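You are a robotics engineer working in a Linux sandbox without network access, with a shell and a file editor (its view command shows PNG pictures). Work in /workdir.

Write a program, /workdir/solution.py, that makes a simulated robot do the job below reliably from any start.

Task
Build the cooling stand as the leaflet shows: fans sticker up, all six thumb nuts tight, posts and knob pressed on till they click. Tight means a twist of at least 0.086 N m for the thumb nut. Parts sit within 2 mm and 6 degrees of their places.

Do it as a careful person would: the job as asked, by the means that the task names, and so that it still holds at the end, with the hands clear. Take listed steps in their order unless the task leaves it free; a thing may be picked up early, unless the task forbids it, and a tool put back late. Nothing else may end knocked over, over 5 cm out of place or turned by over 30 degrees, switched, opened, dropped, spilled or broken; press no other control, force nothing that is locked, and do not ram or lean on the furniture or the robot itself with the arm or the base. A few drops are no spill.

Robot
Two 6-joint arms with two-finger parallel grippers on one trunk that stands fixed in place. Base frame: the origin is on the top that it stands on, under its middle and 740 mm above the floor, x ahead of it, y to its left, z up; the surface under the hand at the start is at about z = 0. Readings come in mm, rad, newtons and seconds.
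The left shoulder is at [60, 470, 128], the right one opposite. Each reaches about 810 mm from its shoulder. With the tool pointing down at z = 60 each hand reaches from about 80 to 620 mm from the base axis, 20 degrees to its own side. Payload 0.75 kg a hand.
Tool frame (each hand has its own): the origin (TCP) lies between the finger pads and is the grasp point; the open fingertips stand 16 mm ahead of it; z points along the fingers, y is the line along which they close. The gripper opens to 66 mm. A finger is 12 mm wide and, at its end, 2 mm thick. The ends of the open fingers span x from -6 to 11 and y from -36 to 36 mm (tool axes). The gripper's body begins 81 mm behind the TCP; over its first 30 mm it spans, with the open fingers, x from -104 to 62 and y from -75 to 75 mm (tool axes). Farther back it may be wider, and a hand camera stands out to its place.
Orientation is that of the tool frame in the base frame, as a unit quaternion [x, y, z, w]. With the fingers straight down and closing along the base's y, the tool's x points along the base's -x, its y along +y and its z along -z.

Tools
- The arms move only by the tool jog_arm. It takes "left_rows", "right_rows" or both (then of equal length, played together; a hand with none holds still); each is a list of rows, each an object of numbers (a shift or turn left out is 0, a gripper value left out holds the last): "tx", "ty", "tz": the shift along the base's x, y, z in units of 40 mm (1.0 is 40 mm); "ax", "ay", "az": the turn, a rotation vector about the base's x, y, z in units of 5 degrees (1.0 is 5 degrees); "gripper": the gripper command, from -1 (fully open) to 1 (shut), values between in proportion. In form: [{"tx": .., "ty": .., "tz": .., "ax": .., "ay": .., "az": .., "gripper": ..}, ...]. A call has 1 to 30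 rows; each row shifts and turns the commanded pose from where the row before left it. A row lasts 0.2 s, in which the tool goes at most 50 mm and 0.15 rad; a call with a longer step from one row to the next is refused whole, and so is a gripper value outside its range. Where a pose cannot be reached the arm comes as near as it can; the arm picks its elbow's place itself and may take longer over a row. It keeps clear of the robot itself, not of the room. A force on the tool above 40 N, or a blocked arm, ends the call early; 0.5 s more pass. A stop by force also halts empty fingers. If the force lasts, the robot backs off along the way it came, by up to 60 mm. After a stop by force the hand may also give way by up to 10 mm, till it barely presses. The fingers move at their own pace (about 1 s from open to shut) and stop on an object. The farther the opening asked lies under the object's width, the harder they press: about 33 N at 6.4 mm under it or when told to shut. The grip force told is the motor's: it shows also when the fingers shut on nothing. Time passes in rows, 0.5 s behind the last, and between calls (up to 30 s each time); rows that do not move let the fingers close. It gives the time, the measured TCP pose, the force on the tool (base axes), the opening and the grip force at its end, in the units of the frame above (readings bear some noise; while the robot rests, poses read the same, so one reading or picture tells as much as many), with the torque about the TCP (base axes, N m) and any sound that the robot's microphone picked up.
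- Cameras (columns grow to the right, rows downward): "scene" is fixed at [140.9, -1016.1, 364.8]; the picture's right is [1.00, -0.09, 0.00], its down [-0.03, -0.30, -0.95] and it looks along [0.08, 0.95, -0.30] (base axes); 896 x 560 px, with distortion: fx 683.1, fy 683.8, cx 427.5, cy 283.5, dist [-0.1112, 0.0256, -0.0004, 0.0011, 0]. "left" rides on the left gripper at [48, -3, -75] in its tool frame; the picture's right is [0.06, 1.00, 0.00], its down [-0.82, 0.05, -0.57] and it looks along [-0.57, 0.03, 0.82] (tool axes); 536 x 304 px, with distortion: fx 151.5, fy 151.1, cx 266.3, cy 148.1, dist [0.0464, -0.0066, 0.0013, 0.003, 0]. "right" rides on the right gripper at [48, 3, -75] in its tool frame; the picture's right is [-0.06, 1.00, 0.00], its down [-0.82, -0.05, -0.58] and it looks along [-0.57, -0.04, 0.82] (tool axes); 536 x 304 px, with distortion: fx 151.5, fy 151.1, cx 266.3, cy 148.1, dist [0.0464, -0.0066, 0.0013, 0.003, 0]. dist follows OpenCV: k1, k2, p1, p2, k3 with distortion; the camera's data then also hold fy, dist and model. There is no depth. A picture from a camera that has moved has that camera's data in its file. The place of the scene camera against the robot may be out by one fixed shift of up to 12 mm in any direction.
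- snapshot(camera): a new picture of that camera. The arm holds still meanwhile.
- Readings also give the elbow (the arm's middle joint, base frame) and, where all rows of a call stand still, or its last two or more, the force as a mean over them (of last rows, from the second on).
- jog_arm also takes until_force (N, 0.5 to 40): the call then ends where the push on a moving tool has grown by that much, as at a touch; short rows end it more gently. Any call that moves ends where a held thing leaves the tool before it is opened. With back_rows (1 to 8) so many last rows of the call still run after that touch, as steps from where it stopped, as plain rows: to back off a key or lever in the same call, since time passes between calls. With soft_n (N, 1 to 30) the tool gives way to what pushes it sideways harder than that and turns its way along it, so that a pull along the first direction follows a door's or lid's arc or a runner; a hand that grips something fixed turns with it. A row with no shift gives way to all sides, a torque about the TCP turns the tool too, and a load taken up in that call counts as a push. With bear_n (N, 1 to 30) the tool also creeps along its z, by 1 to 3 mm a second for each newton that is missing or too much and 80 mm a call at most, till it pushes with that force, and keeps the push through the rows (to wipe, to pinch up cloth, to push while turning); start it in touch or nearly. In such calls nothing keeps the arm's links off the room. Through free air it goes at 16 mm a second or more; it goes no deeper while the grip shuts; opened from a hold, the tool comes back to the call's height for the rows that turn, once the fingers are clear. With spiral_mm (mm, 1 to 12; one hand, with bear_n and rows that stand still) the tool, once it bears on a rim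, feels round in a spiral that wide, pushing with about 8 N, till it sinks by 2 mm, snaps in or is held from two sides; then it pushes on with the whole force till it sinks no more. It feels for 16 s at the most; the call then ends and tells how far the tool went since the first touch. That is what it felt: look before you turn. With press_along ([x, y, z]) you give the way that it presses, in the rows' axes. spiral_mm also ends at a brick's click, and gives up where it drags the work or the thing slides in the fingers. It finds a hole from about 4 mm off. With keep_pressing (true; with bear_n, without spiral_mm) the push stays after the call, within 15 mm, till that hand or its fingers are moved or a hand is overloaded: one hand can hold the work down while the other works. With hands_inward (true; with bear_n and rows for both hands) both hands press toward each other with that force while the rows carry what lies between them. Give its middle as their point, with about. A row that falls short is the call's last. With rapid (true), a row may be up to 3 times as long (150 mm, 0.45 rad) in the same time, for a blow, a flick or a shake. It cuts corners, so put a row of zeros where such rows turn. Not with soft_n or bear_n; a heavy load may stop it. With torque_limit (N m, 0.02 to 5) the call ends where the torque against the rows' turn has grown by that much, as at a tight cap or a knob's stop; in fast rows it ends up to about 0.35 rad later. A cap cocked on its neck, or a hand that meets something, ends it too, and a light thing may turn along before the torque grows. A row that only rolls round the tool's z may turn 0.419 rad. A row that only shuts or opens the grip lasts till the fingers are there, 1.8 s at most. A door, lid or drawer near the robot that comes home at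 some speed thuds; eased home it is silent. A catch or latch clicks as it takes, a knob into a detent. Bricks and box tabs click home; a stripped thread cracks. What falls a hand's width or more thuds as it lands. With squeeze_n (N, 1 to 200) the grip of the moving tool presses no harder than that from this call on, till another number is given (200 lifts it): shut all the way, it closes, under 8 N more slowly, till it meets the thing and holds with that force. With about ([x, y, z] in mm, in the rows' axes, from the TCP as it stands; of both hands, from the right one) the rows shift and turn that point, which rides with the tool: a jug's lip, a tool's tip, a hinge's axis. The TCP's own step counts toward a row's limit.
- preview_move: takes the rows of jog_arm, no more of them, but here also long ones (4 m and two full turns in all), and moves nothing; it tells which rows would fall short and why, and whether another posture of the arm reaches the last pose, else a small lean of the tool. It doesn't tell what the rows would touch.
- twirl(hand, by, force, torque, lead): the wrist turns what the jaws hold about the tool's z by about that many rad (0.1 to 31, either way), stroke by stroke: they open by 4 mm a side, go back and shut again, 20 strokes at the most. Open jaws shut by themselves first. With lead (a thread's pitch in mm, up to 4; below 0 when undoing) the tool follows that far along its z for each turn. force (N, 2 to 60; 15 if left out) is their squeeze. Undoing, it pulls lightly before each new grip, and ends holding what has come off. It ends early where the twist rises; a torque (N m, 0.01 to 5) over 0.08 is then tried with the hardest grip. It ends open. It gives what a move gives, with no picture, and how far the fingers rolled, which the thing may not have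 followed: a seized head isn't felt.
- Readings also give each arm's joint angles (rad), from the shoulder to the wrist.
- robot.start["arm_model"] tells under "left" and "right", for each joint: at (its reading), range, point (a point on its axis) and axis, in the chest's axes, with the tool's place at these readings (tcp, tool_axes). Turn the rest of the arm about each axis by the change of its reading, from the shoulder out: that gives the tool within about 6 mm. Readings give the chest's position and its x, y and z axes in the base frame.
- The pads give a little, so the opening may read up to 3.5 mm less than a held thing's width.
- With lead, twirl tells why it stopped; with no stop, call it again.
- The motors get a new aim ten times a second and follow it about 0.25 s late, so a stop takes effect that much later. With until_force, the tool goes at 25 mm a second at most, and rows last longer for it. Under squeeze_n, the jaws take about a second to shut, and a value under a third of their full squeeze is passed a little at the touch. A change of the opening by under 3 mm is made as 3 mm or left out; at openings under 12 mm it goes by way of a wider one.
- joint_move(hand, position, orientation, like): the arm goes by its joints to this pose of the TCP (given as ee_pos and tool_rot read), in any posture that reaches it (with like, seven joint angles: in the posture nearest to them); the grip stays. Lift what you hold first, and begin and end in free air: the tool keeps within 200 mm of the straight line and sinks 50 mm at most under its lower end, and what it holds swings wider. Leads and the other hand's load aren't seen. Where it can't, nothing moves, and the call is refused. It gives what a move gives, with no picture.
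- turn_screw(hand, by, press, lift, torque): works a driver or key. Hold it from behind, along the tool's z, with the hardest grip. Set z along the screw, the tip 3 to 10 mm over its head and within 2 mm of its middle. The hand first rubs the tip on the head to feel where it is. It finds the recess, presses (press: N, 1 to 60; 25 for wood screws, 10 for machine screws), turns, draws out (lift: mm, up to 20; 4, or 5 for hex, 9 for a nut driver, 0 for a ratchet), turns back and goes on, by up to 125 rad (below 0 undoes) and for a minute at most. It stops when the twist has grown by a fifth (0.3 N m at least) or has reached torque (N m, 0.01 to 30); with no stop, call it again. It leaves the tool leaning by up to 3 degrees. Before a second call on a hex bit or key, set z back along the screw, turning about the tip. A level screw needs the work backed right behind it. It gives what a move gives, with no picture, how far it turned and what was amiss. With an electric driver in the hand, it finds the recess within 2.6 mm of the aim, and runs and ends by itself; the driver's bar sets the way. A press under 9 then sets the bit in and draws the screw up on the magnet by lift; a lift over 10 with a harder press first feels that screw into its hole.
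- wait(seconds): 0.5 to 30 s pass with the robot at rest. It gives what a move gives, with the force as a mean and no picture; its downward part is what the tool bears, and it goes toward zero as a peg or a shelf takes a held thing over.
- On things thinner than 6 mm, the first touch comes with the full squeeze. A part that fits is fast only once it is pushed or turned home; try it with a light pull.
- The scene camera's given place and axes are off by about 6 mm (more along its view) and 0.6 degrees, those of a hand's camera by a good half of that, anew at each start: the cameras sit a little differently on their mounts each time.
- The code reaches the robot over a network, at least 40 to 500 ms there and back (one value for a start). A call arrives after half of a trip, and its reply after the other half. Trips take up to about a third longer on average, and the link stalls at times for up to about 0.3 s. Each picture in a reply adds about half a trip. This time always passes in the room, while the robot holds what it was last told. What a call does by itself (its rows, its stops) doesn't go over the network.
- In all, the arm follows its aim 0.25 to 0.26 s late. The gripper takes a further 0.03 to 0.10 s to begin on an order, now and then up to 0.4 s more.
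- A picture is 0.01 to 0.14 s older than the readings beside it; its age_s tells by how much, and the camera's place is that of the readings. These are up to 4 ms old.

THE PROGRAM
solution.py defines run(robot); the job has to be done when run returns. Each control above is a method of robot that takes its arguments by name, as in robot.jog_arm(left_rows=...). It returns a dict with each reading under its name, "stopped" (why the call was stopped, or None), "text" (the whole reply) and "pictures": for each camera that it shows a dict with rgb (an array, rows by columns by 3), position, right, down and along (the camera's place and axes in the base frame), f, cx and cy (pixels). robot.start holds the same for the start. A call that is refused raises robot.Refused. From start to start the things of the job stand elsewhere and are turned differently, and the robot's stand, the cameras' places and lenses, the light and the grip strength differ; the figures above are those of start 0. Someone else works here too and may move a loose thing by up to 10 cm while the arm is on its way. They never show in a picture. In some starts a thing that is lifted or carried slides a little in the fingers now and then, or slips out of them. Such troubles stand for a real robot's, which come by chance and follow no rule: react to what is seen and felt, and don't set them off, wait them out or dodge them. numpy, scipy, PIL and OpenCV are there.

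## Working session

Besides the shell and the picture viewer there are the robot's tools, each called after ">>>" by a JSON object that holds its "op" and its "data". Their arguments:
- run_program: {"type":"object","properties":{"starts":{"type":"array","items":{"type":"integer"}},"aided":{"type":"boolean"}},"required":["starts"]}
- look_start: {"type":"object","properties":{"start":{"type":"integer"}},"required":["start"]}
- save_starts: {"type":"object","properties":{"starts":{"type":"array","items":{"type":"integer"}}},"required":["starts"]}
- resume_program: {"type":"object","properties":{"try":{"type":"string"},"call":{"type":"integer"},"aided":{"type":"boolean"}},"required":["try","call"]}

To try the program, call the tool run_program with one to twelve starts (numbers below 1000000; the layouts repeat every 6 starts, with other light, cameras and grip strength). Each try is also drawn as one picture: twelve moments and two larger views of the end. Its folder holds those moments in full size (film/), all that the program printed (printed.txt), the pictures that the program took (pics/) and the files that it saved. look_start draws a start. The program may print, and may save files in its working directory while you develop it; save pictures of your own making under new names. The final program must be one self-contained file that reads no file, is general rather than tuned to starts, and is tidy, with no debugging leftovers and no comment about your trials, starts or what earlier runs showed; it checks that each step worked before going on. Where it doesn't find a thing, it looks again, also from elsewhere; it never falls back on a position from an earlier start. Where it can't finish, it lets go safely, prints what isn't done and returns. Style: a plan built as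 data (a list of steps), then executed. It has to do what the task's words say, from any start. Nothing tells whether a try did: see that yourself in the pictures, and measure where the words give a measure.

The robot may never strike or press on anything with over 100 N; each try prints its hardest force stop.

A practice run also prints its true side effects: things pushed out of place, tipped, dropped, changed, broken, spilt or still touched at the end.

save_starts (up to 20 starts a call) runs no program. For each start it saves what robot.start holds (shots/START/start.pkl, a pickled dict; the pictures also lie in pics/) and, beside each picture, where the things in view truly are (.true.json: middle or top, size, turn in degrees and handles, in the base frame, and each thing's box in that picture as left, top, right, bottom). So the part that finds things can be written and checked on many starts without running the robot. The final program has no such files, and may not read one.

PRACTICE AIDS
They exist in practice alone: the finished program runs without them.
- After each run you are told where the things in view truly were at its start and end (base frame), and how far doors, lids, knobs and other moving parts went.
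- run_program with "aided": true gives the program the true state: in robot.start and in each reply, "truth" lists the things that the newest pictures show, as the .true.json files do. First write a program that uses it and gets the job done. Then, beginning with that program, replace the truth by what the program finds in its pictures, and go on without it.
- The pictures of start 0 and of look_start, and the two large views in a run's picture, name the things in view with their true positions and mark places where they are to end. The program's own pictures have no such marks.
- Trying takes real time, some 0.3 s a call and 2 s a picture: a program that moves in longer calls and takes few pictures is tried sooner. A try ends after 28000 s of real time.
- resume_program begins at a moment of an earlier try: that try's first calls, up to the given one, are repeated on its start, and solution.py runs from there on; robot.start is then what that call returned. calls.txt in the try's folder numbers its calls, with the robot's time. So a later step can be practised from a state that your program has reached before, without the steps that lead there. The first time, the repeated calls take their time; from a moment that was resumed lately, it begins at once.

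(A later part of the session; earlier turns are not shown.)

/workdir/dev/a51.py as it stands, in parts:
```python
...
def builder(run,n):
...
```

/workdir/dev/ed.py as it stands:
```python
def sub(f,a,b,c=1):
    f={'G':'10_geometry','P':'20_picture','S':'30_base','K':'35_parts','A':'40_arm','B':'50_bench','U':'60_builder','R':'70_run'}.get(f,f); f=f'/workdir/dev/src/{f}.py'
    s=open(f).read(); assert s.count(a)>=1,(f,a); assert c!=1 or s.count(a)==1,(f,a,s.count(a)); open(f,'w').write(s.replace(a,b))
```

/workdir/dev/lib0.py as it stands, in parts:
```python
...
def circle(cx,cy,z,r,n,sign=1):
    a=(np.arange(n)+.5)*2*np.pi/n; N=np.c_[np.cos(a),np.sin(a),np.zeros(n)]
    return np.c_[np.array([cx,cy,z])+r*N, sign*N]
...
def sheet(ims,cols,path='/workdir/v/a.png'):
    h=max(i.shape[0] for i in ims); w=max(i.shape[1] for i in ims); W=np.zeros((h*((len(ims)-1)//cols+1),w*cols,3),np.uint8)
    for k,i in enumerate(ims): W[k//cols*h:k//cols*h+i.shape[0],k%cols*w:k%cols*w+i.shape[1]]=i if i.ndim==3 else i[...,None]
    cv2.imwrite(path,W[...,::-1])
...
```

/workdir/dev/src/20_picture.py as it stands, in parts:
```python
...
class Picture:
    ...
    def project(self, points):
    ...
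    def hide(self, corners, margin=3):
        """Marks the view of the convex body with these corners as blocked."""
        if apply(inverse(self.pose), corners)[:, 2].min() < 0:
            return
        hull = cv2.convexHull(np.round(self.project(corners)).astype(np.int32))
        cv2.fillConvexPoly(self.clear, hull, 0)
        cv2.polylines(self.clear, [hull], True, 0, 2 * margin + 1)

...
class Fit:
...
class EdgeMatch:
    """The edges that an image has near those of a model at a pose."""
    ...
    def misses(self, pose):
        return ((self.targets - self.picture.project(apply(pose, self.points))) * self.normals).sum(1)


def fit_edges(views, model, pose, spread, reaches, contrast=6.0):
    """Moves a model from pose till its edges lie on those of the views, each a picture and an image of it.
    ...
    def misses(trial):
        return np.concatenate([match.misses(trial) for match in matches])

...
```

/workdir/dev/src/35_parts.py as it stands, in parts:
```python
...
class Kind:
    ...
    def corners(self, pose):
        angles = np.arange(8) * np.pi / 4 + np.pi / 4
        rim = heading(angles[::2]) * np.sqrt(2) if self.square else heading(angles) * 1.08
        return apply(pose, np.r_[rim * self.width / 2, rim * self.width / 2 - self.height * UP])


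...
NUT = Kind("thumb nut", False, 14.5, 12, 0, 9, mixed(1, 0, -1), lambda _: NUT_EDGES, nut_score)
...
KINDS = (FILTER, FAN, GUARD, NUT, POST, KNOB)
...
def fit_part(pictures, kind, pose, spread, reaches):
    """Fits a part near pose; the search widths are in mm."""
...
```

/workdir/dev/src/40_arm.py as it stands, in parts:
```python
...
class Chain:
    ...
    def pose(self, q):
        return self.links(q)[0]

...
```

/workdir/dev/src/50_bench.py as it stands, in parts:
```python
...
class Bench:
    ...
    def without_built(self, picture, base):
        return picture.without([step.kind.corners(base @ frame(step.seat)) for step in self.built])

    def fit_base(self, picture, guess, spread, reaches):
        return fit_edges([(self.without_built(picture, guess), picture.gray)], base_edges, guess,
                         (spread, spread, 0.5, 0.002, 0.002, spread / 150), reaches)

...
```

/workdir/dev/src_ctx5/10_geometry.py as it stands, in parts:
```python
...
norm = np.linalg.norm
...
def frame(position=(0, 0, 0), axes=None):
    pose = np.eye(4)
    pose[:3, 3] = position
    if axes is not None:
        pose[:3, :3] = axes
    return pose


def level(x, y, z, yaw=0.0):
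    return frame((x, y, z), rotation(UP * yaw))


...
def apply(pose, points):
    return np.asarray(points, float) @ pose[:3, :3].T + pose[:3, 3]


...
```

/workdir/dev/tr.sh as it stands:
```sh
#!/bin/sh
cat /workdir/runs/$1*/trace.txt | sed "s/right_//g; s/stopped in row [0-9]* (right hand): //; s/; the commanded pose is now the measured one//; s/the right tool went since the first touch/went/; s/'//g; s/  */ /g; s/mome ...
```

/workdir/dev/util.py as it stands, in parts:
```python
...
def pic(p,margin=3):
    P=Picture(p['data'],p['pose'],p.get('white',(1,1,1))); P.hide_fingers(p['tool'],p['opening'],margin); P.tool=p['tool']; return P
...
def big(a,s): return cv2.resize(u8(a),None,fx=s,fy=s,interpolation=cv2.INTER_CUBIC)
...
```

>>> {"op": "run_program", "data": {"starts": [48,49,50,51,52,53,54,55,56,57,58,59], "aided": true}}

```text
start 48: the program ran to its end; ended at 3096 s after 1497 calls; force stops 0; side effects: none; picture: runs/024_start48/film.png
truly, at the start (base frame, mm): cooling stand base middle [274.0, -206.0, 31.0], turned -85.0 degrees; dust filter middle [198.0, 60.0, 4.0], turned -81.0 degrees; white fan middle [104.0, -21.0, 8.0], turned -71.0 degrees; finger guard middle [268.0, -420.0, 11.0], turned -84.0 degrees; dust filter middle [309.0, 107.0, 4.0], turned -69.0 degrees; white fan middle [280.0, 4.0, 8.0], turned -89.0 degrees; finger guard middle [349.0, -411.0, 11.0], turned -84.0 degrees; dust filter middle [406.0, 96.0, 4.0], turned -80.0 degrees; white fan middle [421.0, -31.0, 8.0], turned -92.0 degrees; finger guard middle [431.0, -402.0, 11.0], turned -84.0 degrees; thumb nut middle [419.0, -179.0, 6.0], turned 127.0 degrees; thumb nut middle [399.0, -93.0, 6.0], turned 96.0 degrees; thumb nut middle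 [384.0, -168.0, 6.0], turned 99.0 degrees; thumb nut middle [405.0, -246.0, 6.0], turned 80.0 degrees; thumb nut middle [447.0, -247.0, 6.0], turned 80.0 degrees; thumb nut middle [422.0, -313.0, 6.0], turned 66.0 degrees
truly, at the end (base frame, mm): cooling stand base middle [273.0, -207.0, 31.0], turned -85.0 degrees; dust filter middle [281.0, -131.0, 32.0], turned 6.0 degrees; white fan middle [295.0, -281.0, 43.0], turned -85.0 degrees; finger guard middle [287.0, -206.0, 52.0], turned -85.0 degrees; dust filter middle [288.0, -205.0, 32.0], turned -175.0 degrees; white fan middle [281.0, -131.0, 43.0], turned -84.0 degrees; finger guard middle [281.0, -131.0, 52.0], turned 5.0 degrees; dust filter middle [295.0, -281.0, 32.0], turned 95.0 degrees; white fan middle [287.0, -206.0, 43.0], turned -175.0 degrees; finger guard middle [294.0, -280.0, 52.0], turned 5.0 degrees; thumb nut middle [309.0, -223.0, 60.0], turned 118.0 degrees; thumb nut middle [303.0, -149.0, 60.0], turned 111.0 degrees; thumb nut middle [266.0, -187.0, 60.0], turned 146.0 degrees; thumb nut middle [259.0, -112.0, 60.0], turned 97.0 degrees; thumb nut middle [316.0, -298.0, 60.0], turned -112.0 degrees; thumb nut middle [273.0, -262.0, 60.0], turned 14.0 degrees
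done; retries 1

start 49: the program ran to its end; ended at 2732 s after 1383 calls; force stops 0; side effects: none; picture: runs/024_start49/film.png
truly, at the start (base frame, mm): cooling stand base middle [258.0, -204.0, 31.0], turned -87.0 degrees; dust filter middle [95.0, -29.0, 4.0], turned -55.0 degrees; white fan middle [179.0, -5.0, 8.0], turned -99.0 degrees; finger guard middle [269.0, -416.0, 11.0], turned -96.0 degrees; dust filter middle [212.0, 108.0, 4.0], turned -75.0 degrees; white fan middle [256.0, -3.0, 8.0], turned -76.0 degrees; finger guard middle [351.0, -425.0, 11.0], turned -96.0 degrees; dust filter middle [308.0, 114.0, 4.0], turned -89.0 degrees; white fan middle [414.0, -20.0, 8.0], turned -74.0 degrees; finger guard middle [432.0, -434.0, 11.0], turned -96.0 degrees; thumb nut middle [312.0, 1.0, 6.0], turned 90.0 degrees; thumb nut middle [434.0, -184.0, 6.0], turned 111.0 degrees; thumb nut middle [367.0, -115.0, 6.0], turned 115.0 degrees; thumb nut middle [431.0, -243.0, 6.0], turned 63.0 degrees; thumb nut middle [377.0, -239.0, 6.0], turned 102.0 degrees; thumb nut middle [393.0, -282.0, 6.0], turned 78.0 degrees
truly, at the end (base frame, mm): cooling stand base middle [254.0, -206.0, 31.0], turned -86.0 degrees; dust filter middle [268.0, -205.0, 32.0], turned 4.0 degrees; white fan middle [269.0, -205.0, 43.0], turned -86.0 degrees; finger guard middle [268.0, -205.0, 52.0], turned 4.0 degrees; dust filter middle [264.0, -130.0, 32.0], turned 4.0 degrees; white fan middle [274.0, -279.0, 43.0], turned -176.0 degrees; finger guard middle [264.0, -130.0, 52.0], turned 4.0 degrees; dust filter middle [274.0, -280.0, 32.0], turned -176.0 degrees; white fan middle [264.0, -130.0, 43.0], turned 4.0 degrees; finger guard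 middle [273.0, -280.0, 52.0], turned -86.0 degrees; thumb nut middle [295.0, -298.0, 60.0], turned 49.0 degrees; thumb nut middle [253.0, -261.0, 60.0], turned 105.0 degrees; thumb nut middle [242.0, -111.0, 60.0], turned 59.0 degrees; thumb nut middle [247.0, -186.0, 60.0], turned 75.0 degrees; thumb nut middle [285.0, -149.0, 60.0], turned 125.0 degrees; thumb nut middle [290.0, -223.0, 60.0], turned 108.0 degrees
done; retries 1

start 50: the program ran to its end; ended at 2877 s after 1405 calls; force stops 0; side effects: none; picture: runs/024_start50/film.png
truly, at the start (base frame, mm): cooling stand base middle [224.0, -214.0, 31.0], turned -114.0 degrees; dust filter middle [226.0, 117.0, 4.0], turned -113.0 degrees; white fan middle [169.0, -1.0, 8.0], turned -70.0 degrees; finger guard middle [251.0, -436.0, 11.0], turned -89.0 degrees; dust filter middle [306.0, 90.0, 4.0], turned -90.0 degrees; white fan middle [280.0, -3.0, 8.0], turned -110.0 degrees; finger guard middle [333.0, -435.0, 11.0], turned -89.0 degrees; dust filter middle [398.0, 94.0, 4.0], turned -67.0 degrees; white fan middle [402.0, 0.0, 8.0], turned -80.0 degrees; finger guard middle [415.0, -433.0, 11.0], turned -89.0 degrees; thumb nut middle [435.0, -149.0, 6.0], turned 110.0 degrees; thumb nut middle [452.0, -238.0, 6.0], turned 88.0 degrees; thumb nut middle [390.0, -130.0, 6.0], turned 100.0 degrees; thumb nut middle [406.0, -192.0, 6.0], turned 102.0 degrees; thumb nut middle [403.0, -256.0, 6.0], turned 105.0 degrees; thumb nut middle [409.0, -315.0, 6.0], turned 128.0 degrees
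truly, at the end (base frame, mm): cooling stand base middle [224.0, -215.0, 31.0], turned -114.0 degrees; dust filter middle [268.0, -153.0, 32.0], turned 156.0 degrees; white fan middle [238.0, -221.0, 43.0], turned -114.0 degrees; finger guard middle [237.0, -221.0, 52.0], turned -24.0 degrees; dust filter middle [237.0, -221.0, 32.0], turned -114.0 degrees; white fan middle [268.0, -152.0, 43.0], turned -114.0 degrees; finger guard middle [268.0, -152.0, 52.0], turned -24.0 degrees; dust filter middle [206.0, -289.0, 32.0], turned -114.0 degrees; white fan middle [206.0, -289.0, 43.0], turned -24.0 degrees; finger guard middle [207.0, -290.0, 52.0], turned -24.0 degrees; thumb nut middle [197.0, -263.0, 60.0], turned -15.0 degrees; thumb nut middle [217.0, -316.0, 60.0], turned -177.0 degrees; thumb nut middle [258.0, -126.0, 60.0], turned 92.0 degrees; thumb nut middle [247.0, -247.0, 60.0], turned 77.0 degrees; thumb nut middle [227.0, -195.0, 60.0], turned 57.0 degrees; thumb nut middle [278.0, -179.0, 60.0], turned 72.0 degrees
done; retries 2

start 51: the program ran to its end; ended at 2751 s after 1394 calls; force stops 0; side effects: none; picture: runs/024_start51/film.png
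truly, at the start (base frame, mm): cooling stand base middle [241.0, -199.0, 31.0], turned -90.0 degrees; dust filter middle [115.0, -49.0, 4.0], turned -105.0 degrees; white fan middle [110.0, -134.0, 8.0], turned -82.0 degrees; finger guard middle [179.0, -389.0, 11.0], turned -95.0 degrees; dust filter middle [203.0, 118.0, 4.0], turned -91.0 degrees; white fan middle [275.0, 5.0, 8.0], turned -96.0 degrees; finger guard middle [260.0, -395.0, 11.0], turned -95.0 degrees; dust filter middle [472.0, 73.0, 4.0], turned -76.0 degrees; white fan middle [387.0, -6.0, 8.0], turned -94.0 degrees; finger guard middle [342.0, -402.0, 11.0], turned -95.0 degrees; thumb nut middle [403.0, -89.0, 6.0], turned 92.0 degrees; thumb nut middle [345.0, -140.0, 6.0], turned 78.0 degrees; thumb nut middle [352.0, -187.0, 6.0], turned 97.0 degrees; thumb nut middle [347.0, -268.0, 6.0], turned 122.0 degrees; thumb nut middle [415.0, -300.0, 6.0], turned 104.0 degrees; thumb nut middle [395.0, -208.0, 6.0], turned 99.0 degrees
truly, at the end (base frame, mm): cooling stand base middle [241.0, -199.0, 31.0], turned -90.0 degrees; dust filter middle [255.0, -124.0, 32.0], turned 0.0 degrees; white fan middle [255.0, -124.0, 43.0], turned -90.0 degrees; finger guard middle [255.0, -275.0, 52.0], turned -89.0 degrees; dust filter middle [255.0, -199.0, 32.0], turned 180.0 degrees; white fan middle [255.0, -200.0, 43.0], turned -90.0 degrees; finger guard middle [256.0, -200.0, 52.0], turned 0.0 degrees; dust filter middle [255.0, -275.0, 32.0], turned 90.0 degrees; white fan middle [256.0, -275.0, 43.0], turned 180.0 degrees; finger guard middle [255.0, -125.0, 52.0], turned 0.0 degrees; thumb nut middle [276.0, -144.0, 60.0], turned 101.0 degrees; thumb nut middle [276.0, -294.0, 60.0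], turned 93.0 degrees; thumb nut middle [236.0, -254.0, 60.0], turned 110.0 degrees; thumb nut middle [236.0, -179.0, 60.0], turned 104.0 degrees; thumb nut middle [276.0, -219.0, 60.0], turned 44.0 degrees; thumb nut middle [236.0, -104.0, 60.0], turned 63.0 degrees
gave up at thumb nut 6

start 52: the program ran to its end; ended at 3204 s after 1526 calls; force stops 0; side effects: none; picture: runs/024_start52/film.png
truly, at the start (base frame, mm): cooling stand base middle [248.0, -216.0, 31.0], turned -105.0 degrees; dust filter middle [151.0, 81.0, 4.0], turned -91.0 degrees; white fan middle [202.0, -13.0, 8.0], turned -84.0 degrees; finger guard middle [222.0, -420.0, 11.0], turned -94.0 degrees; dust filter middle [297.0, 93.0, 4.0], turned -77.0 degrees; white fan middle [279.0, 3.0, 8.0], turned -103.0 degrees; finger guard middle [304.0, -425.0, 11.0], turned -94.0 degrees; dust filter middle [435.0, 99.0, 4.0], turned -89.0 degrees; white fan middle [412.0, 1.0, 8.0], turned -78.0 degrees; finger guard middle [386.0, -431.0, 11.0], turned -94.0 degrees; thumb nut middle [434.0, -220.0, 6.0], turned 65.0 degrees; thumb nut middle [386.0, -138.0, 6.0], turned 104.0 degrees; thumb nut middle [388.0, -203.0, 6.0], turned 91.0 degrees; thumb nut middle [422.0, -281.0, 6.0], turned 82.0 degrees; thumb nut middle [386.0, -289.0, 6.0], turned 92.0 degrees; thumb nut middle [419.0, -331.0, 6.0], turned 111.0 degrees
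truly, at the end (base frame, mm): cooling stand base middle [246.0, -217.0, 31.0], turned -106.0 degrees; dust filter middle [280.0, -150.0, 32.0], turned -106.0 degrees; white fan middle [259.0, -222.0, 43.0], turned -106.0 degrees; finger guard middle [239.0, -294.0, 52.0], turned -16.0 degrees; dust filter middle [260.0, -221.0, 32.0], turned -16.0 degrees; white fan middle [280.0, -149.0, 43.0], turned -16.0 degrees; finger guard middle [260.0, -221.0, 52.0], turned -16.0 degrees; dust filter middle [239.0, -294.0, 32.0], turned 164.0 degrees; white fan middle [239.0, -294.0, 43.0], turned -16.0 degrees; finger guard middle [281.0, -149.0, 52.0], turned -16.0 degrees; thumb nut middle [294.0, -174.0, 60.0], turned 57.0 degrees; thumb nut middle [226.0, -269.0, 60.0], turned 117.0 degrees; thumb nut middle [253.0, -318.0, 60.0], turned 72.0 degrees; thumb nut middle [246.0, -197.0, 60.0], turned 38.0 degrees; thumb nut middle [274.0, -246.0, 60.0], turned 100.0 degrees; thumb nut middle [267.0, -125.0, 60.0], turned 92.0 degrees
done; retries 3

start 53: the program ran to its end; ended at 3026 s after 1373 calls; force stops 0; side effects: none; picture: runs/024_start53/film.png
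truly, at the start (base frame, mm): cooling stand base middle [224.0, -209.0, 31.0], turned -68.0 degrees; dust filter middle [226.0, 123.0, 4.0], turned -82.0 degrees; white fan middle [145.0, 2.0, 8.0], turned -95.0 degrees; finger guard middle [261.0, -418.0, 11.0], turned -90.0 degrees; dust filter middle [296.0, 97.0, 4.0], turned -87.0 degrees; white fan middle [313.0, -8.0, 8.0], turned -90.0 degrees; finger guard middle [343.0, -418.0, 11.0], turned -90.0 degrees; dust filter middle [382.0, 123.0, 4.0], turned -77.0 degrees; white fan middle [429.0, 4.0, 8.0], turned -90.0 degrees; finger guard middle [425.0, -418.0, 11.0], turned -90.0 degrees; thumb nut middle [400.0, -47.0, 6.0], turned 59.0 degrees; thumb nut middle [425.0, -213.0, 6.0], turned 72.0 degrees; thumb nut middle [377.0, -118.0, 6.0], turned 103.0 degrees; thumb nut middle [371.0, -240.0, 6.0], turned 125.0 degrees; thumb nut middle [402.0, -284.0, 6.0], turned 84.0 degrees; thumb nut middle [426.0, -353.0, 6.0], turned 55.0 degrees
truly, at the end (base frame, mm): cooling stand base middle [222.0, -212.0, 31.0], turned -68.0 degrees; dust filter middle [235.0, -206.0, 32.0], turned -157.0 degrees; white fan middle [235.0, -206.0, 43.0], turned -158.0 degrees; finger guard middle [264.0, -275.0, 52.0], turned -68.0 degrees; dust filter middle [207.0, -137.0, 32.0], turned 112.0 degrees; white fan middle [207.0, -136.0, 43.0], turned -158.0 degrees; finger guard middle [208.0, -136.0, 52.0], turned -68.0 degrees; dust filter middle [264.0, -276.0, 32.0], turned -158.0 degrees; white fan middle [263.0, -276.0, 43.0], turned -158.0 degrees; finger guard middle [235.0, -206.0, 52.0], turned -68.0 degrees; thumb nut middle [233.0, -147.0, 60.0], turned 30.0 degrees; thumb nut middle [209.0, -195.0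, 60.0], turned 47.0 degrees; thumb nut middle [262.0, -217.0, 60.0], turned 85.0 degrees; thumb nut middle [181.0, -125.0, 60.0], turned 144.0 degrees; thumb nut middle [238.0, -264.0, 60.0], turned 105.0 degrees; thumb nut middle [290.0, -286.0, 60.0], turned 21.0 degrees
done; retries 0

start 54: the program ran to its end; ended at 2832 s after 1625 calls; force stops 0; side effects: none; picture: runs/024_start54/film.png
truly, at the start (base frame, mm): cooling stand base middle [274.0, -206.0, 31.0], turned -85.0 degrees; dust filter middle [198.0, 60.0, 4.0], turned -81.0 degrees; white fan middle [104.0, -21.0, 8.0], turned -71.0 degrees; finger guard middle [268.0, -420.0, 11.0], turned -84.0 degrees; dust filter middle [309.0, 107.0, 4.0], turned -69.0 degrees; white fan middle [280.0, 4.0, 8.0], turned -89.0 degrees; finger guard middle [349.0, -411.0, 11.0], turned -84.0 degrees; dust filter middle [406.0, 96.0, 4.0], turned -80.0 degrees; white fan middle [421.0, -31.0, 8.0], turned -92.0 degrees; finger guard middle [431.0, -402.0, 11.0], turned -84.0 degrees; thumb nut middle [419.0, -179.0, 6.0], turned 127.0 degrees; thumb nut middle [399.0, -93.0, 6.0], turned 96.0 degrees; thumb nut middle [384.0, -168.0, 6.0], turned 99.0 degrees; thumb nut middle [405.0, -246.0, 6.0], turned 80.0 degrees; thumb nut middle [447.0, -247.0, 6.0], turned 80.0 degrees; thumb nut middle [422.0, -313.0, 6.0], turned 66.0 degrees
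truly, at the end (base frame, mm): cooling stand base middle [267.0, -210.0, 31.0], turned -84.0 degrees; dust filter middle [274.0, -134.0, 32.0], turned 6.0 degrees; white fan middle [290.0, -284.0, 43.0], turned -174.0 degrees; finger guard middle [275.0, -134.0, 52.0], turned 6.0 degrees; dust filter middle [282.0, -209.0, 32.0], turned -174.0 degrees; white fan middle [274.0, -133.0, 43.0], turned -84.0 degrees; finger guard middle [282.0, -209.0, 52.0], turned -84.0 degrees; dust filter middle [289.0, -283.0, 32.0], turned -174.0 degrees; white fan middle [282.0, -209.0, 43.0], turned -174.0 degrees; finger guard middle [290.0, -284.0, 52.0], turned -84.0 degrees; thumb nut middle [260.0, -191.0, 60.0], turned 61.0 degrees; thumb nut middle [253.0, -116.0, 60.0], turned 53.0 degrees; thumb nut middle [296.0, -152.0, 60.0], turned 131.0 degrees; thumb nut middle [304.0, -226.0, 60.0], turned 148.0 degrees; thumb nut middle [312.0, -301.0, 60.0], turned -107.0 degrees; thumb nut middle [268.0, -265.0, 60.0], turned 99.0 degrees
done; retries 2

start 55: the program ran to its end; ended at 2693 s after 1463 calls; force stops 0; side effects: none; picture: runs/024_start55/film.png
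truly, at the start (base frame, mm): cooling stand base middle [258.0, -204.0, 31.0], turned -87.0 degrees; dust filter middle [95.0, -29.0, 4.0], turned -55.0 degrees; white fan middle [179.0, -5.0, 8.0], turned -99.0 degrees; finger guard middle [269.0, -416.0, 11.0], turned -96.0 degrees; dust filter middle [212.0, 108.0, 4.0], turned -75.0 degrees; white fan middle [256.0, -3.0, 8.0], turned -76.0 degrees; finger guard middle [351.0, -425.0, 11.0], turned -96.0 degrees; dust filter middle [308.0, 114.0, 4.0], turned -89.0 degrees; white fan middle [414.0, -20.0, 8.0], turned -74.0 degrees; finger guard middle [432.0, -434.0, 11.0], turned -96.0 degrees; thumb nut middle [312.0, 1.0, 6.0], turned 90.0 degrees; thumb nut middle [434.0, -184.0, 6.0], turned 111.0 degrees; thumb nut middle [367.0, -115.0, 6.0], turned 115.0 degrees; thumb nut middle [431.0, -243.0, 6.0], turned 63.0 degrees; thumb nut middle [377.0, -239.0, 6.0], turned 102.0 degrees; thumb nut middle [393.0, -282.0, 6.0], turned 78.0 degrees
truly, at the end (base frame, mm): cooling stand base middle [253.0, -207.0, 31.0], turned -86.0 degrees; dust filter middle [262.0, -131.0, 32.0], turned 4.0 degrees; white fan middle [269.0, -205.0, 43.0], turned -85.0 degrees; finger guard middle [268.0, -206.0, 52.0], turned 4.0 degrees; dust filter middle [268.0, -205.0, 32.0], turned 4.0 degrees; white fan middle [273.0, -281.0, 43.0], turned -176.0 degrees; finger guard middle [263.0, -131.0, 52.0], turned 4.0 degrees; dust filter middle [273.0, -280.0, 32.0], turned -86.0 degrees; white fan middle [262.0, -132.0, 43.0], turned 4.0 degrees; finger guard middle [274.0, -280.0, 52.0], turned -86.0 degrees; thumb nut middle [247.0, -187.0, 60.0], turned 68.0 degrees; thumb nut middle [252.0, -262.0, 60.0], turned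 101.0 degrees; thumb nut middle [241.0, -112.0, 60.0], turned 113.0 degrees; thumb nut middle [290.0, -224.0, 60.0], turned 38.0 degrees; thumb nut middle [295.0, -299.0, 60.0], turned 88.0 degrees; thumb nut middle [284.0, -149.0, 60.0], turned 61.0 degrees
done; retries 1

start 56: the program ran to its end; ended at 2936 s after 1349 calls; force stops 0; side effects: none; picture: runs/024_start56/film.png
truly, at the start (base frame, mm): cooling stand base middle [224.0, -214.0, 31.0], turned -114.0 degrees; dust filter middle [226.0, 117.0, 4.0], turned -113.0 degrees; white fan middle [169.0, -1.0, 8.0], turned -70.0 degrees; finger guard middle [251.0, -436.0, 11.0], turned -89.0 degrees; dust filter middle [306.0, 90.0, 4.0], turned -90.0 degrees; white fan middle [280.0, -3.0, 8.0], turned -110.0 degrees; finger guard middle [333.0, -435.0, 11.0], turned -89.0 degrees; dust filter middle [398.0, 94.0, 4.0], turned -67.0 degrees; white fan middle [402.0, 0.0, 8.0], turned -80.0 degrees; finger guard middle [415.0, -434.0, 11.0], turned -89.0 degrees; thumb nut middle [435.0, -149.0, 6.0], turned 110.0 degrees; thumb nut middle [452.0, -238.0, 6.0], turned 88.0 degrees; thumb nut middle [390.0, -130.0, 6.0], turned 100.0 degrees; thumb nut middle [406.0, -192.0, 6.0], turned 102.0 degrees; thumb nut middle [403.0, -256.0, 6.0], turned 105.0 degrees; thumb nut middle [409.0, -315.0, 6.0], turned 128.0 degrees
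truly, at the end (base frame, mm): cooling stand base middle [221.0, -217.0, 31.0], turned -115.0 degrees; dust filter middle [234.0, -224.0, 32.0], turned 155.0 degrees; white fan middle [203.0, -292.0, 43.0], turned -114.0 degrees; finger guard middle [266.0, -155.0, 52.0], turned -25.0 degrees; dust filter middle [266.0, -156.0, 32.0], turned -115.0 degrees; white fan middle [266.0, -155.0, 43.0], turned -115.0 degrees; finger guard middle [235.0, -224.0, 52.0], turned -25.0 degrees; dust filter middle [203.0, -292.0, 32.0], turned 156.0 degrees; white fan middle [234.0, -224.0, 43.0], turned -25.0 degrees; finger guard middle [203.0, -292.0, 52.0], turned -24.0 degrees; thumb nut middle [194.0, -265.0, 60.0], turned -26.0 degrees; thumb nut middle [214.0, -318.0, 60.0], turned 178.0 degrees; thumb nut middle [256.0, -129.0, 60.0], turned 81.0 degrees; thumb nut middle [276.0, -182.0, 60.0], turned 36.0 degrees; thumb nut middle [225.0, -197.0, 60.0], turned 49.0 degrees; thumb nut middle [245.0, -250.0, 60.0], turned 107.0 degrees
done; retries 0

start 57: the program ran to its end; ended at 2344 s after 1122 calls; force stops 0; side effects: none; picture: runs/024_start57/film.png
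truly, at the start (base frame, mm): cooling stand base middle [241.0, -199.0, 31.0], turned -90.0 degrees; dust filter middle [115.0, -49.0, 4.0], turned -105.0 degrees; white fan middle [110.0, -134.0, 8.0], turned -82.0 degrees; finger guard middle [179.0, -389.0, 11.0], turned -95.0 degrees; dust filter middle [203.0, 118.0, 4.0], turned -91.0 degrees; white fan middle [275.0, 5.0, 8.0], turned -96.0 degrees; finger guard middle [260.0, -395.0, 11.0], turned -95.0 degrees; dust filter middle [472.0, 73.0, 4.0], turned -76.0 degrees; white fan middle [387.0, -6.0, 8.0], turned -94.0 degrees; finger guard middle [342.0, -402.0, 11.0], turned -95.0 degrees; thumb nut middle [403.0, -89.0, 6.0], turned 92.0 degrees; thumb nut middle [345.0, -140.0, 6.0], turned 78.0 degrees; thumb nut middle [352.0, -187.0, 6.0], turned 97.0 degrees; thumb nut middle [347.0, -268.0, 6.0], turned 122.0 degrees; thumb nut middle [415.0, -300.0, 6.0], turned 104.0 degrees; thumb nut middle [395.0, -208.0, 6.0], turned 99.0 degrees
truly, at the end (base frame, mm): cooling stand base middle [240.0, -200.0, 31.0], turned -90.0 degrees; dust filter middle [254.0, -126.0, 32.0], turned 0.0 degrees; white fan middle [255.0, -125.0, 43.0], turned -90.0 degrees; finger guard middle [254.0, -275.0, 52.0], turned -90.0 degrees; dust filter middle [255.0, -201.0, 32.0], turned -180.0 degrees; white fan middle [254.0, -201.0, 43.0], turned -90.0 degrees; finger guard middle [254.0, -200.0, 52.0], turned -1.0 degrees; dust filter middle [254.0, -276.0, 32.0], turned 90.0 degrees; white fan middle [254.0, -275.0, 43.0], turned -180.0 degrees; finger guard middle [255.0, -125.0, 52.0], turned 0.0 degrees; thumb nut middle [275.0, -145.0, 60.0], turned 95.0 degrees; thumb nut middle [275.0, -295.0, 64.0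], turned 106.0 degrees; thumb nut middle [275.0, -220.0, 60.0], turned 52.0 degrees; thumb nut middle [235.0, -255.0, 60.0], turned 147.0 degrees; thumb nut middle [235.0, -180.0, 60.0], turned 39.0 degrees; thumb nut middle [235.0, -105.0, 60.0], turned 69.0 degrees
gave up at thumb nut 6

start 58: the program ran to its end; ended at 2863 s after 1590 calls; force stops 0; side effects: none; picture: runs/024_start58/film.png
truly, at the start (base frame, mm): cooling stand base middle [248.0, -216.0, 31.0], turned -105.0 degrees; dust filter middle [151.0, 81.0, 4.0], turned -91.0 degrees; white fan middle [202.0, -13.0, 8.0], turned -84.0 degrees; finger guard middle [222.0, -420.0, 11.0], turned -94.0 degrees; dust filter middle [297.0, 93.0, 4.0], turned -77.0 degrees; white fan middle [279.0, 3.0, 8.0], turned -103.0 degrees; finger guard middle [304.0, -425.0, 11.0], turned -94.0 degrees; dust filter middle [435.0, 99.0, 4.0], turned -89.0 degrees; white fan middle [412.0, 1.0, 8.0], turned -78.0 degrees; finger guard middle [386.0, -431.0, 11.0], turned -94.0 degrees; thumb nut middle [434.0, -220.0, 6.0], turned 65.0 degrees; thumb nut middle [386.0, -138.0, 6.0], turned 104.0 degrees; thumb nut middle [388.0, -203.0, 6.0], turned 91.0 degrees; thumb nut middle [422.0, -281.0, 6.0], turned 82.0 degrees; thumb nut middle [386.0, -289.0, 6.0], turned 92.0 degrees; thumb nut middle [419.0, -331.0, 6.0], turned 111.0 degrees
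truly, at the end (base frame, mm): cooling stand base middle [247.0, -216.0, 31.0], turned -106.0 degrees; dust filter middle [281.0, -147.0, 32.0], turned -106.0 degrees; white fan middle [261.0, -220.0, 43.0], turned -106.0 degrees; finger guard middle [241.0, -292.0, 52.0], turned -16.0 degrees; dust filter middle [261.0, -219.0, 32.0], turned -106.0 degrees; white fan middle [281.0, -147.0, 43.0], turned -16.0 degrees; finger guard middle [260.0, -220.0, 52.0], turned -16.0 degrees; dust filter middle [241.0, -292.0, 32.0], turned -106.0 degrees; white fan middle [240.0, -292.0, 43.0], turned -16.0 degrees; finger guard middle [281.0, -148.0, 52.0], turned -16.0 degrees; thumb nut middle [247.0, -195.0, 60.0], turned 59.0 degrees; thumb nut middle [255.0, -317.0, 60.0], turned 104.0 degrees; thumb nut middle [227.0, -267.0, 60.0], turned 39.0 degrees; thumb nut middle [295.0, -172.0, 60.0], turned 93.0 degrees; thumb nut middle [275.0, -244.0, 60.0], turned 47.0 degrees; thumb nut middle [267.0, -123.0, 60.0], turned 99.0 degrees
done; retries 3

start 59: the program ran to its end; ended at 2845 s after 1447 calls; force stops 0; side effects: none; picture: runs/024_start59/film.png
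truly, at the start (base frame, mm): cooling stand base middle [224.0, -209.0, 31.0], turned -68.0 degrees; dust filter middle [226.0, 123.0, 4.0], turned -82.0 degrees; white fan middle [145.0, 2.0, 8.0], turned -95.0 degrees; finger guard middle [261.0, -418.0, 11.0], turned -90.0 degrees; dust filter middle [296.0, 97.0, 4.0], turned -87.0 degrees; white fan middle [313.0, -8.0, 8.0], turned -90.0 degrees; finger guard middle [343.0, -418.0, 11.0], turned -90.0 degrees; dust filter middle [382.0, 123.0, 4.0], turned -77.0 degrees; white fan middle [429.0, 4.0, 8.0], turned -90.0 degrees; finger guard middle [425.0, -418.0, 11.0], turned -90.0 degrees; thumb nut middle [400.0, -47.0, 6.0], turned 59.0 degrees; thumb nut middle [425.0, -213.0, 6.0], turned 72.0 degrees; thumb nut middle [377.0, -118.0, 6.0], turned 103.0 degrees; thumb nut middle [371.0, -240.0, 6.0], turned 125.0 degrees; thumb nut middle [402.0, -284.0, 6.0], turned 84.0 degrees; thumb nut middle [426.0, -353.0, 6.0], turned 55.0 degrees
truly, at the end (base frame, mm): cooling stand base middle [219.0, -214.0, 31.0], turned -68.0 degrees; dust filter middle [233.0, -209.0, 32.0], turned -158.0 degrees; white fan middle [233.0, -209.0, 43.0], turned -158.0 degrees; finger guard middle [261.0, -278.0, 52.0], turned -68.0 degrees; dust filter middle [205.0, -139.0, 32.0], turned 112.0 degrees; white fan middle [205.0, -140.0, 43.0], turned -158.0 degrees; finger guard middle [205.0, -140.0, 52.0], turned -68.0 degrees; dust filter middle [261.0, -278.0, 32.0], turned -68.0 degrees; white fan middle [261.0, -279.0, 43.0], turned -158.0 degrees; finger guard middle [233.0, -209.0, 52.0], turned -68.0 degrees; thumb nut middle [287.0, -289.0, 60.0], turned -14.0 degrees; thumb nut middle [259.0, -220.0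, 60.0], turned 89.0 degrees; thumb nut middle [207.0, -198.0, 60.0], turned 99.0 degrees; thumb nut middle [179.0, -128.0, 60.0], turned 100.0 degrees; thumb nut middle [231.0, -150.0, 60.0], turned 125.0 degrees; thumb nut middle [235.0, -267.0, 60.0], turned 4.0 degrees
done; retries 0
```

```bash
cd /workdir/dev; for s in $(seq 48 59); do echo "== $s"; ./tr.sh 024_start$s | awk '/^[a-z]/{st=$0} /FAILED/{print substr(st,1,16) ":" substr($0,8,120)}'; done
```

```text
== 48
finger guard 3 4: 461 the right arm stopped: the held thing left the tool
== 49
dust filter 1 75: 109 the dust filter is not where it was
== 50
thumb nut 6 1058: 1094 the base is not where it was
thumb nut 6 1094: 1132 the base is not where it was
== 51
dust filter 3 22: 247 the dust filter is not where it was
thumb nut 3 817 : 900 the thumb nut does not go over its pin
thumb nut 6 1232: 1287 the base is not where it was
thumb nut 6 1287: 1324 the base is not where it was
thumb nut 6 1324: 1333 the base is not where it was
thumb nut 6 1333: 1371 the base is not where it was
thumb nut 6 1371: 1380 the base is not where it was
thumb nut 6 1380: 1389 the base is not where it was
== 52
dust filter 3 19: 203 the dust filter is not where it was
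survey 245 nut(3: 270 the dust filter is not where it was
finger guard 3 5: 583 the finger guard is not where it was
== 53
== 54
thumb nut 3 674 : 763 the thumb nut does not go over its pin
thumb nut 6 1156: 1227 the thumb nut does not go over its pin
== 55
dust filter 3 23: 239 the dust filter is not where it was
== 56
== 57
thumb nut 1 448 : 531 the thumb nut does not go over its pin
thumb nut 6 1045: 1072 the base is not where it was
thumb nut 6 1072: 1081 the base is not where it was
thumb nut 6 1081: 1090 the base is not where it was
thumb nut 6 1090: 1099 the base is not where it was
thumb nut 6 1099: 1108 the base is not where it was
thumb nut 6 1108: 1117 the base is not where it was
== 58
fan 3 340 t 524.: 367 the fan is not where it was
finger guard 3 5: 546 the finger guard is not where it was
thumb nut 2 751 : 764 the thumb nut is not seen in the fingers
== 59
```

```bash
cd /workdir/dev; ./tr.sh 024_start57 | sed -n '/^thumb nut 6/,$p' | cut -c1-170 | head -24;  ./tr.sh 024_start51 | sed -n '/^thumb nut 6/,$p' | grep -v "settle\|grip" | cut -c1-170 | tail -22
```

```text
thumb nut 6 1045 t 2164.3
 grasp right thumb nut [ 354.2 -140.77 12.04] spin -30 pitch 0 x 2
 again 0.88 [ 353.76 -140.71 12.02 0.08 -0.05 18.21]
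 grasp right thumb nut [ 353.76 -140.71 12.02] spin -30 pitch 0 x 2
 again 1.0 [ 354.08 -140.44 12. 0.09 -0.03 18.26]
 settle 1053 0.41 dz -0.52 lean [ 0.06 -0.05 -0.21]
 settle 1055 0.4 dz 1.27 lean [-0.14 -0.2 0.01]
 grip 1056 0 -> 13.7 33.0 tool [ 355.82 -139.65 20.57]
 took 1056 [ 0. 0.95 0. 0.19 -0. -0.01]
 held 1059 0.65 17 [ 1.46 -0.21 -0. -0.01 -0. -0. ] [0.42 0.5 8.57]
 base 0.91 48 [ 249.6 -200.03 27.99 0. 0. -90.19]
 settle 1062 0.24 dz 0.18 lean [-0.02 0.03 -0.07]
 tap 1064 [0. 0.] [-0.22 0.47 -2.7 ]
 short 1067 0.37183099529787
 grip 1068 30.5 -> 30.5 0.0 tool [ 284.58 -294.55 79.02]
 base 0.31 10 [ 249.5 -200.19 28.18 -0.02 -0.03 -90.23]
 FAILED 1072 the base is not where it was
thumb nut 6 1072 t 2213.5
 grip 1073 36.5 -> 36.5 0.0 tool [ 282.54 -295.31 94.46]
 base again 0.95 111 [ 249.44 -200.85 28.08 -0.01 0.03 -90.27]
 base 0.32 10 [ 249.45 -200.61 27.66 0.01 0.03 -90.25]
 FAILED 1081 the base is not where it was
thumb nut 6 1081 t 2237.0
 grip 1082 36.7 -> 36.7 0.0 tool [ 284.38 -296.37 95.92]
 FAILED 1324 the base is not where it was
thumb nut 6 1324 t 2579.1
 base again 1.0 113 [ 250.92 -199.96 28.34 -0.04 0.05 -90.44]
 base 0.36 10 [ 250.98 -199.95 27.75 -0.01 -0.02 -90.44]
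 FAILED 1333 the base is not where it was
thumb nut 6 1333 t 2601.1
 base again 1.0 115 [ 251.03 -200.04 28.18 -0.05 0.05 -90.44]
 base 0.42 13 [ 251.09 -199.93 27.47 0. -0.01 -90.41]
 stroke 1347 False 5.45 [0.7 0.71 7.22] [-0.01 1. 6.68] 13.4 None 
 stroke 1353 False 5.45 [0.5 0.68 7.53] [-0.33 0.92 7.23] 13.8 None 
 stroke 1359 False 5.45 [1.04 0.69 7.09] [0.14 1.14 6.7 ] 13.4 None 
 stroke 1366 False 0.23 [0.49 0.76 7.42] [0.55 0.55 7.33] 13.8 the torque grew by the amount asked 
 base 0.39 12 [ 251.16 -199.93 27.71 -0.01 -0.03 -90.41]
 FAILED 1371 the base is not where it was
thumb nut 6 1371 t 2693.0
 base again 1.0 113 [ 250.9 -199.89 28.27 -0.04 0.04 -90.44]
 base 0.31 9 [ 250.94 -199.79 27.77 0. 0. -90.43]
 FAILED 1380 the base is not where it was
thumb nut 6 1380 t 2714.9
 base again 1.0 113 [ 251.35 -200.31 28.27 -0.04 0.04 -90.44]
 base 0.37 10 [ 251.33 -200.06 27.55 0.01 0.02 -90.42]
 FAILED 1389 the base is not where it was
```

```bash
cd /workdir/dev; cat > a59.py <<'EOF'
from a51 import *
out=[]
for run,n in (('024_start57',1072),('024_start50',1094)):
    B,D=builder(run,n); p=[p for p in D['pics'] if p['n']==n][0]; P=pic(p); base=p['base']; B.bench.built=[t for t in plan if t.name in p['built']]
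    Q=B.bench.without_built(P,base); m=EdgeMatch(Q,P.gray,base_edges,base,2); miss=m.misses(base)
    im=big(P.rgb*(0.6+0.4*Q.clear[...,None]),1.6); uv=P.project(apply(base,m.points))*1.6
    for (u,v),s,st,e in zip(uv,m.seen,m.strength,miss):
        if s>0: cv2.circle(im,(int(u),int(v)),2 if s>.5 else 1,(0,255,0) if st>6 and abs(e)<.7 else (255,255,0) if st>6 else (255,0,0),-1)
    out.append(im)
sheet(out,1)
EOF
python3 a59.py; ./tr.sh 024_start50 | sed -n '/^thumb nut 6/,/^post/p' | grep "base"; cat ../runs/024*/trace.txt | grep "^   base [0-9]" | awk '{n++; if($2<0.6) print $2,$3}END{print n}' | sort | uniq -c | awk '{printf "%s/%s x%s; ",$2,$3,$1}'
```

```text
 base 0.92 56 [ 238.15 -215.63 28.04 -0.02 -0.01 -114.4 ]
 base 0.36 14 [ 237.99 -215.73 28.47 -0.03 -0.01 -114.41]
 FAILED 1094 the base is not where it was
 base again 0.97 72 [ 237.31 -216.07 28.12 0.01 -0.04 -114.41]
 base 0.43 17 [ 237.48 -216.1 27.73 0.02 -0.02 -114.41]
 base 0.39 16 [ 237.48 -215.93 27.97 0.04 0.04 -114.41]
 FAILED 1132 the base is not where it was
 base again 0.92 68 [ 237.18 -215.79 28.27 0.01 -0.04 -114.47]
 base 0.45 18 [ 237.26 -215.85 27.98 0.02 -0.01 -114.46]
 base 0.49 20 [ 237.24 -215.93 28. 0.03 0. -114.48]
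 base 1.0 86 [ 237.27 -216.04 28.15 -0. -0. -114.53]
0.18/1 x1; 0.25/7 x1; 0.31/10 x2; 0.31/9 x1; 0.32/10 x2; 0.34/11 x1; 0.35/10 x1; 0.35/11 x1; 0.36/10 x1; 0.36/14 x1; 0.37/10 x1; 0.39/12 x1; 0.39/16 x1; 0.42/10 x1; 0.42/13 x1; 0.43/17 x1; 0.43/9 x1; 0.45/18 x1; 0.46/19 x1; 0.47/10 x1; 0.47/19 x1; 0.48/11 x1; 0.48/14 x1; 0.48/17 x1; 0.48/18 x1; 0.48/20 x1; 0.49/20 x2; 0.5/20 x1; 0.51/18 x1; 0.51/21 x1; 0.51/23 x1; 0.52/21 x1; 0.52/23 x2; 0.53/11 x1; 0.53/20 x1; 0.53/21 x1; 0.53/22 x1; 0.54/20 x2; 0.54/21 x1; 0.55/20 x1; 0.55/21 x1; 0.55/22 x3; 0.56/12 x1; 0.56/22 x1; 0.57/20 x2; 0.57/21 x1; 0.58/23 x1; 0.59/24 x3; 709/ x1; 
```

View /workdir/v/a.png

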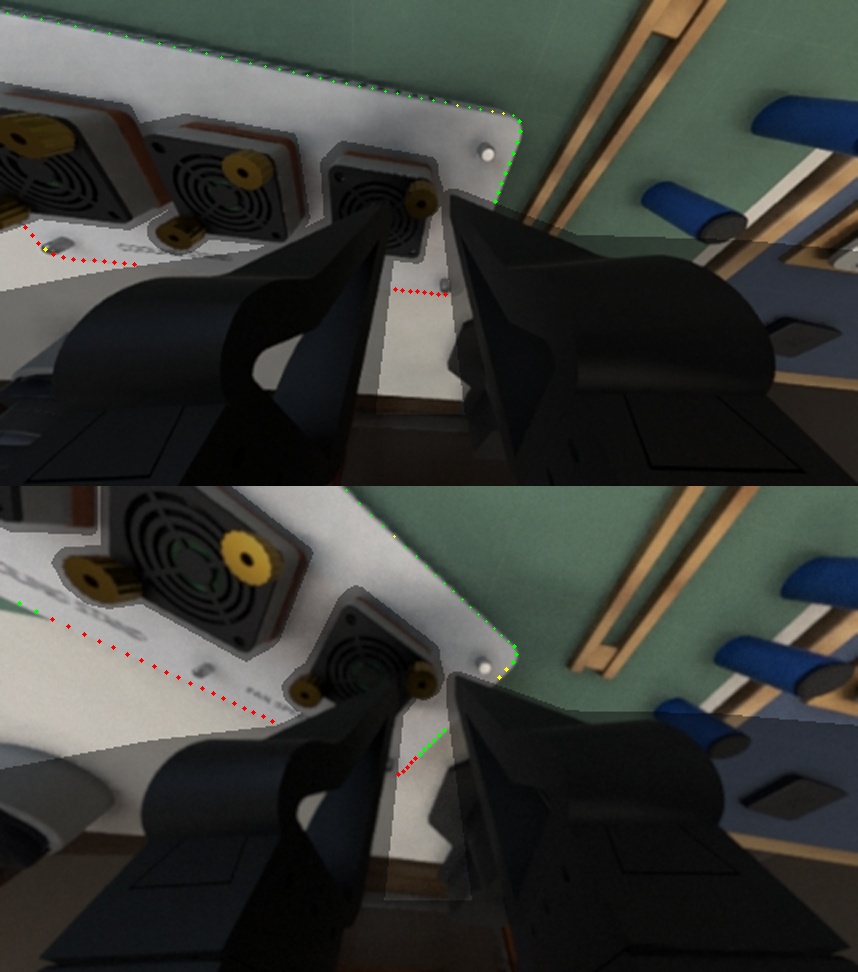

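```bash
cd /workdir/dev; grep -n "\.seen\b" src/*.py; python3 - <<'EOF'
from ed import sub
sub('P','''    seen: float  # how many of the model's edge points are in view
    matched: float  # how many of them lie on edges

    @property
    def support(self):
        return self.matched / max(self.seen, 1)
''','''    matched: float  # the weight of the model's points that lie on edges
    support: float  # their share of the points in view
''')
sub('P','''    return Fit(pose, information, sum(match.seen.sum() for match in matches),
               (found * (np.abs(misses(pose)) < 0.7)).sum())
''','''    matched = found * (np.abs(misses(pose)) < 0.7)
    return Fit(pose, information, matched.sum(),
               np.count_nonzero(matched) / max(sum(np.count_nonzero(match.seen) for match in matches), 1))
''')
sub('U',"if fit.support < 0.4 and fit.seen > 18:","if fit.support < 0.35:")
EOF
cat > a60.py <<'EOF'
from a51 import *
R={}
for s in sys.argv[1:]:
    B,D=builder('024_start'+s,10**6)
    for p in D['pics']:
        if p['base'] is None: continue
        P=pic(p); B.bench.built=[t for t in plan if t.name in p['built']]; by=p['by']
        if by=='calibrate': f=fit_edges([(B.bench.without_built(P,p['base']),P.gray)],base_edges,p['base'],[15,15,15,.08,.08,.08],(7,5,3,2,1.5))
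        elif by in('take_nut','check','find_base_again') or by=='line_up' and (p['tool'][2,3]<130 and (p['held'][0] in('fan','dust filter','finger guard') or p is not None)):
            if p['held']: P.hide({k.name:k for k in KINDS}[p['held'][0]].corners(p['tool']@p['held'][1]))
            f=B.bench.fit_base(P,p['base'],3,(5,3,2,1.5))
            g=B.bench.fit_base(P,p['base']@level(14,-12,0,.1),3,(5,3,2,1.5)); R.setdefault('wrong',[]).append(g.support if norm((g.pose-f.pose)[:3,3])>4 else 0)
        else: continue
        R.setdefault(by+p['side'],[]).append(f.support)
for k,v in R.items(): print(k,len(v),np.percentile(v,[0,1,5,50,95,99,100]))
EOF
python3 a60.py 48 50 51 52 > /tmp/o1 & python3 a60.py 53 55 57 58 > /tmp/o2; wait; cat /tmp/o1 /tmp/o2
```

```text
src/20_picture.py:129:        return self.matched / max(self.seen, 1)
src/20_picture.py:144:        self.seen = picture.shows(pixels) * rows[:, 9]
src/20_picture.py:163:        found = np.concatenate([match.seen * (match.strength > contrast) for match in matches])
src/20_picture.py:172:    return Fit(pose, information, sum(match.seen.sum() for match in matches),
src/60_builder.py:155:        if fit.support < 0.4 and fit.seen > 18:
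calibrateright 48 [0.82 0.83 0.86 0.99 1.   1.   1.  ]
wrong 292 [0.   0.   0.   0.05 0.14 0.19 0.2 ]
line_upright 116 [0.44 0.5  0.76 1.   1.   1.   1.  ]
checkright 74 [0.78 0.79 0.93 1.   1.   1.   1.  ]
calibrateleft 36 [0.18 0.29 0.57 0.89 0.98 0.99 0.99]
find_base_againright 13 [0.86 0.86 0.87 1.   1.   1.   1.  ]
take_nutright 89 [0.27 0.27 0.37 0.7  1.   1.   1.  ]
calibrateright 48 [0.73 0.75 0.82 0.96 0.99 1.   1.  ]
calibrateleft 36 [0.29 0.38 0.7  0.9  0.98 0.99 0.99]
wrong 282 [0.   0.   0.   0.04 0.12 0.17 0.2 ]
line_upright 117 [0.42 0.52 0.62 0.98 1.   1.   1.  ]
checkright 74 [0.54 0.58 0.79 0.96 1.   1.   1.  ]
take_nutright 81 [0.21 0.22 0.27 0.77 0.89 0.92 0.93]
find_base_againright 10 [0.87 0.87 0.88 0.98 1.   1.   1.  ]
```

```bash
cd /workdir/dev; cat > a59.py <<'EOF'
from a51 import *
L=[]
for s in ('51','53','57','58','55'):
    B,D=builder('024_start'+s,10**6)
    for p in D['pics']:
        if p['by']=='take_nut':
            P=pic(p); B.bench.built=[t for t in plan if t.name in p['built']]
            f=B.bench.fit_base(P,p['base'],3,(5,3,2,1.5)); f2=B.bench.fit_base(P,p['base'],.3,(5,3,2,1.5))
            st=[t for t in plan if t.name==p['tag']][0]; seat=f2.pose@frame(st.seat)
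            g=fit_part([P],NUT,seat,(3,3,2,.01,.01,.1),(4,3,2,0))
            L.append((f.support,s,p['n'],P,B.bench.without_built(P,f.pose),f,f2,g,seat))
L.sort(key=lambda l:l[0]); out=[]
for sup,s,n,P,Q,f,f2,g,seat in L[:10]: print(s,n,round(sup,2),round(f.matched),round(f2.support,2),'nut',round(g.support,2),round(g.matched),(g.pose-seat)[:3,3])
print('nut support',np.percentile([l[7].support for l in L],[0,5,25,50]),'offset',np.percentile([norm((l[7].pose-l[8])[:2,3]) for l in L],[50,90,100]))
for sup,s,n,P,Q,f,*_ in (L[0],L[3]):
    base=f.pose; m=EdgeMatch(Q,P.gray,base_edges,base,2); miss=m.misses(base)
    im=big(P.rgb*(0.6+0.4*Q.clear[...,None]),1.4); uv=P.project(apply(base,m.points))*1.4
    for (u,v),s,st,e in zip(uv,m.seen,m.strength,miss):
        if s>0: cv2.circle(im,(int(u),int(v)),2,(0,255,0) if st>6 and abs(e)<.7 else (255,255,0) if st>6 else (255,0,0),-1)
    out.append(im[:300])
sheet(out,1)
EOF
python3 a59.py
```

```text
53 683 0.21 16 0.22 nut 0.57 28 [-1.18 -0.7  -1.04]
53 714 0.22 18 0.22 nut 0.55 24 [ 0.03 -0.06 -0.4 ]
53 656 0.23 18 0.24 nut 0.57 27 [-2.33 -1.36 -1.24]
53 927 0.25 21 0.25 nut 0.55 27 [0.52 0.07 0.21]
53 896 0.27 21 0.29 nut 0.62 30 [-0.36 -0.24  0.26]
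57 698 0.27 21 0.34 nut 0.72 37 [-1.05 -0.08 -0.96]
53 869 0.29 21 0.3 nut 0.62 30 [-1.58 -1.05  0.57]
57 669 0.32 20 0.7 nut 0.72 37 [-1.8  -0.47  1.32]
58 1114 0.38 28 0.78 nut 0.75 35 [-0.21  0.58 -0.74]
58 839 0.39 26 0.4 nut 0.6 30 [-1.    0.05  0.56]
nut support [0.35 0.48 0.6  0.68] offset [0.99 2.16 2.9 ]
```

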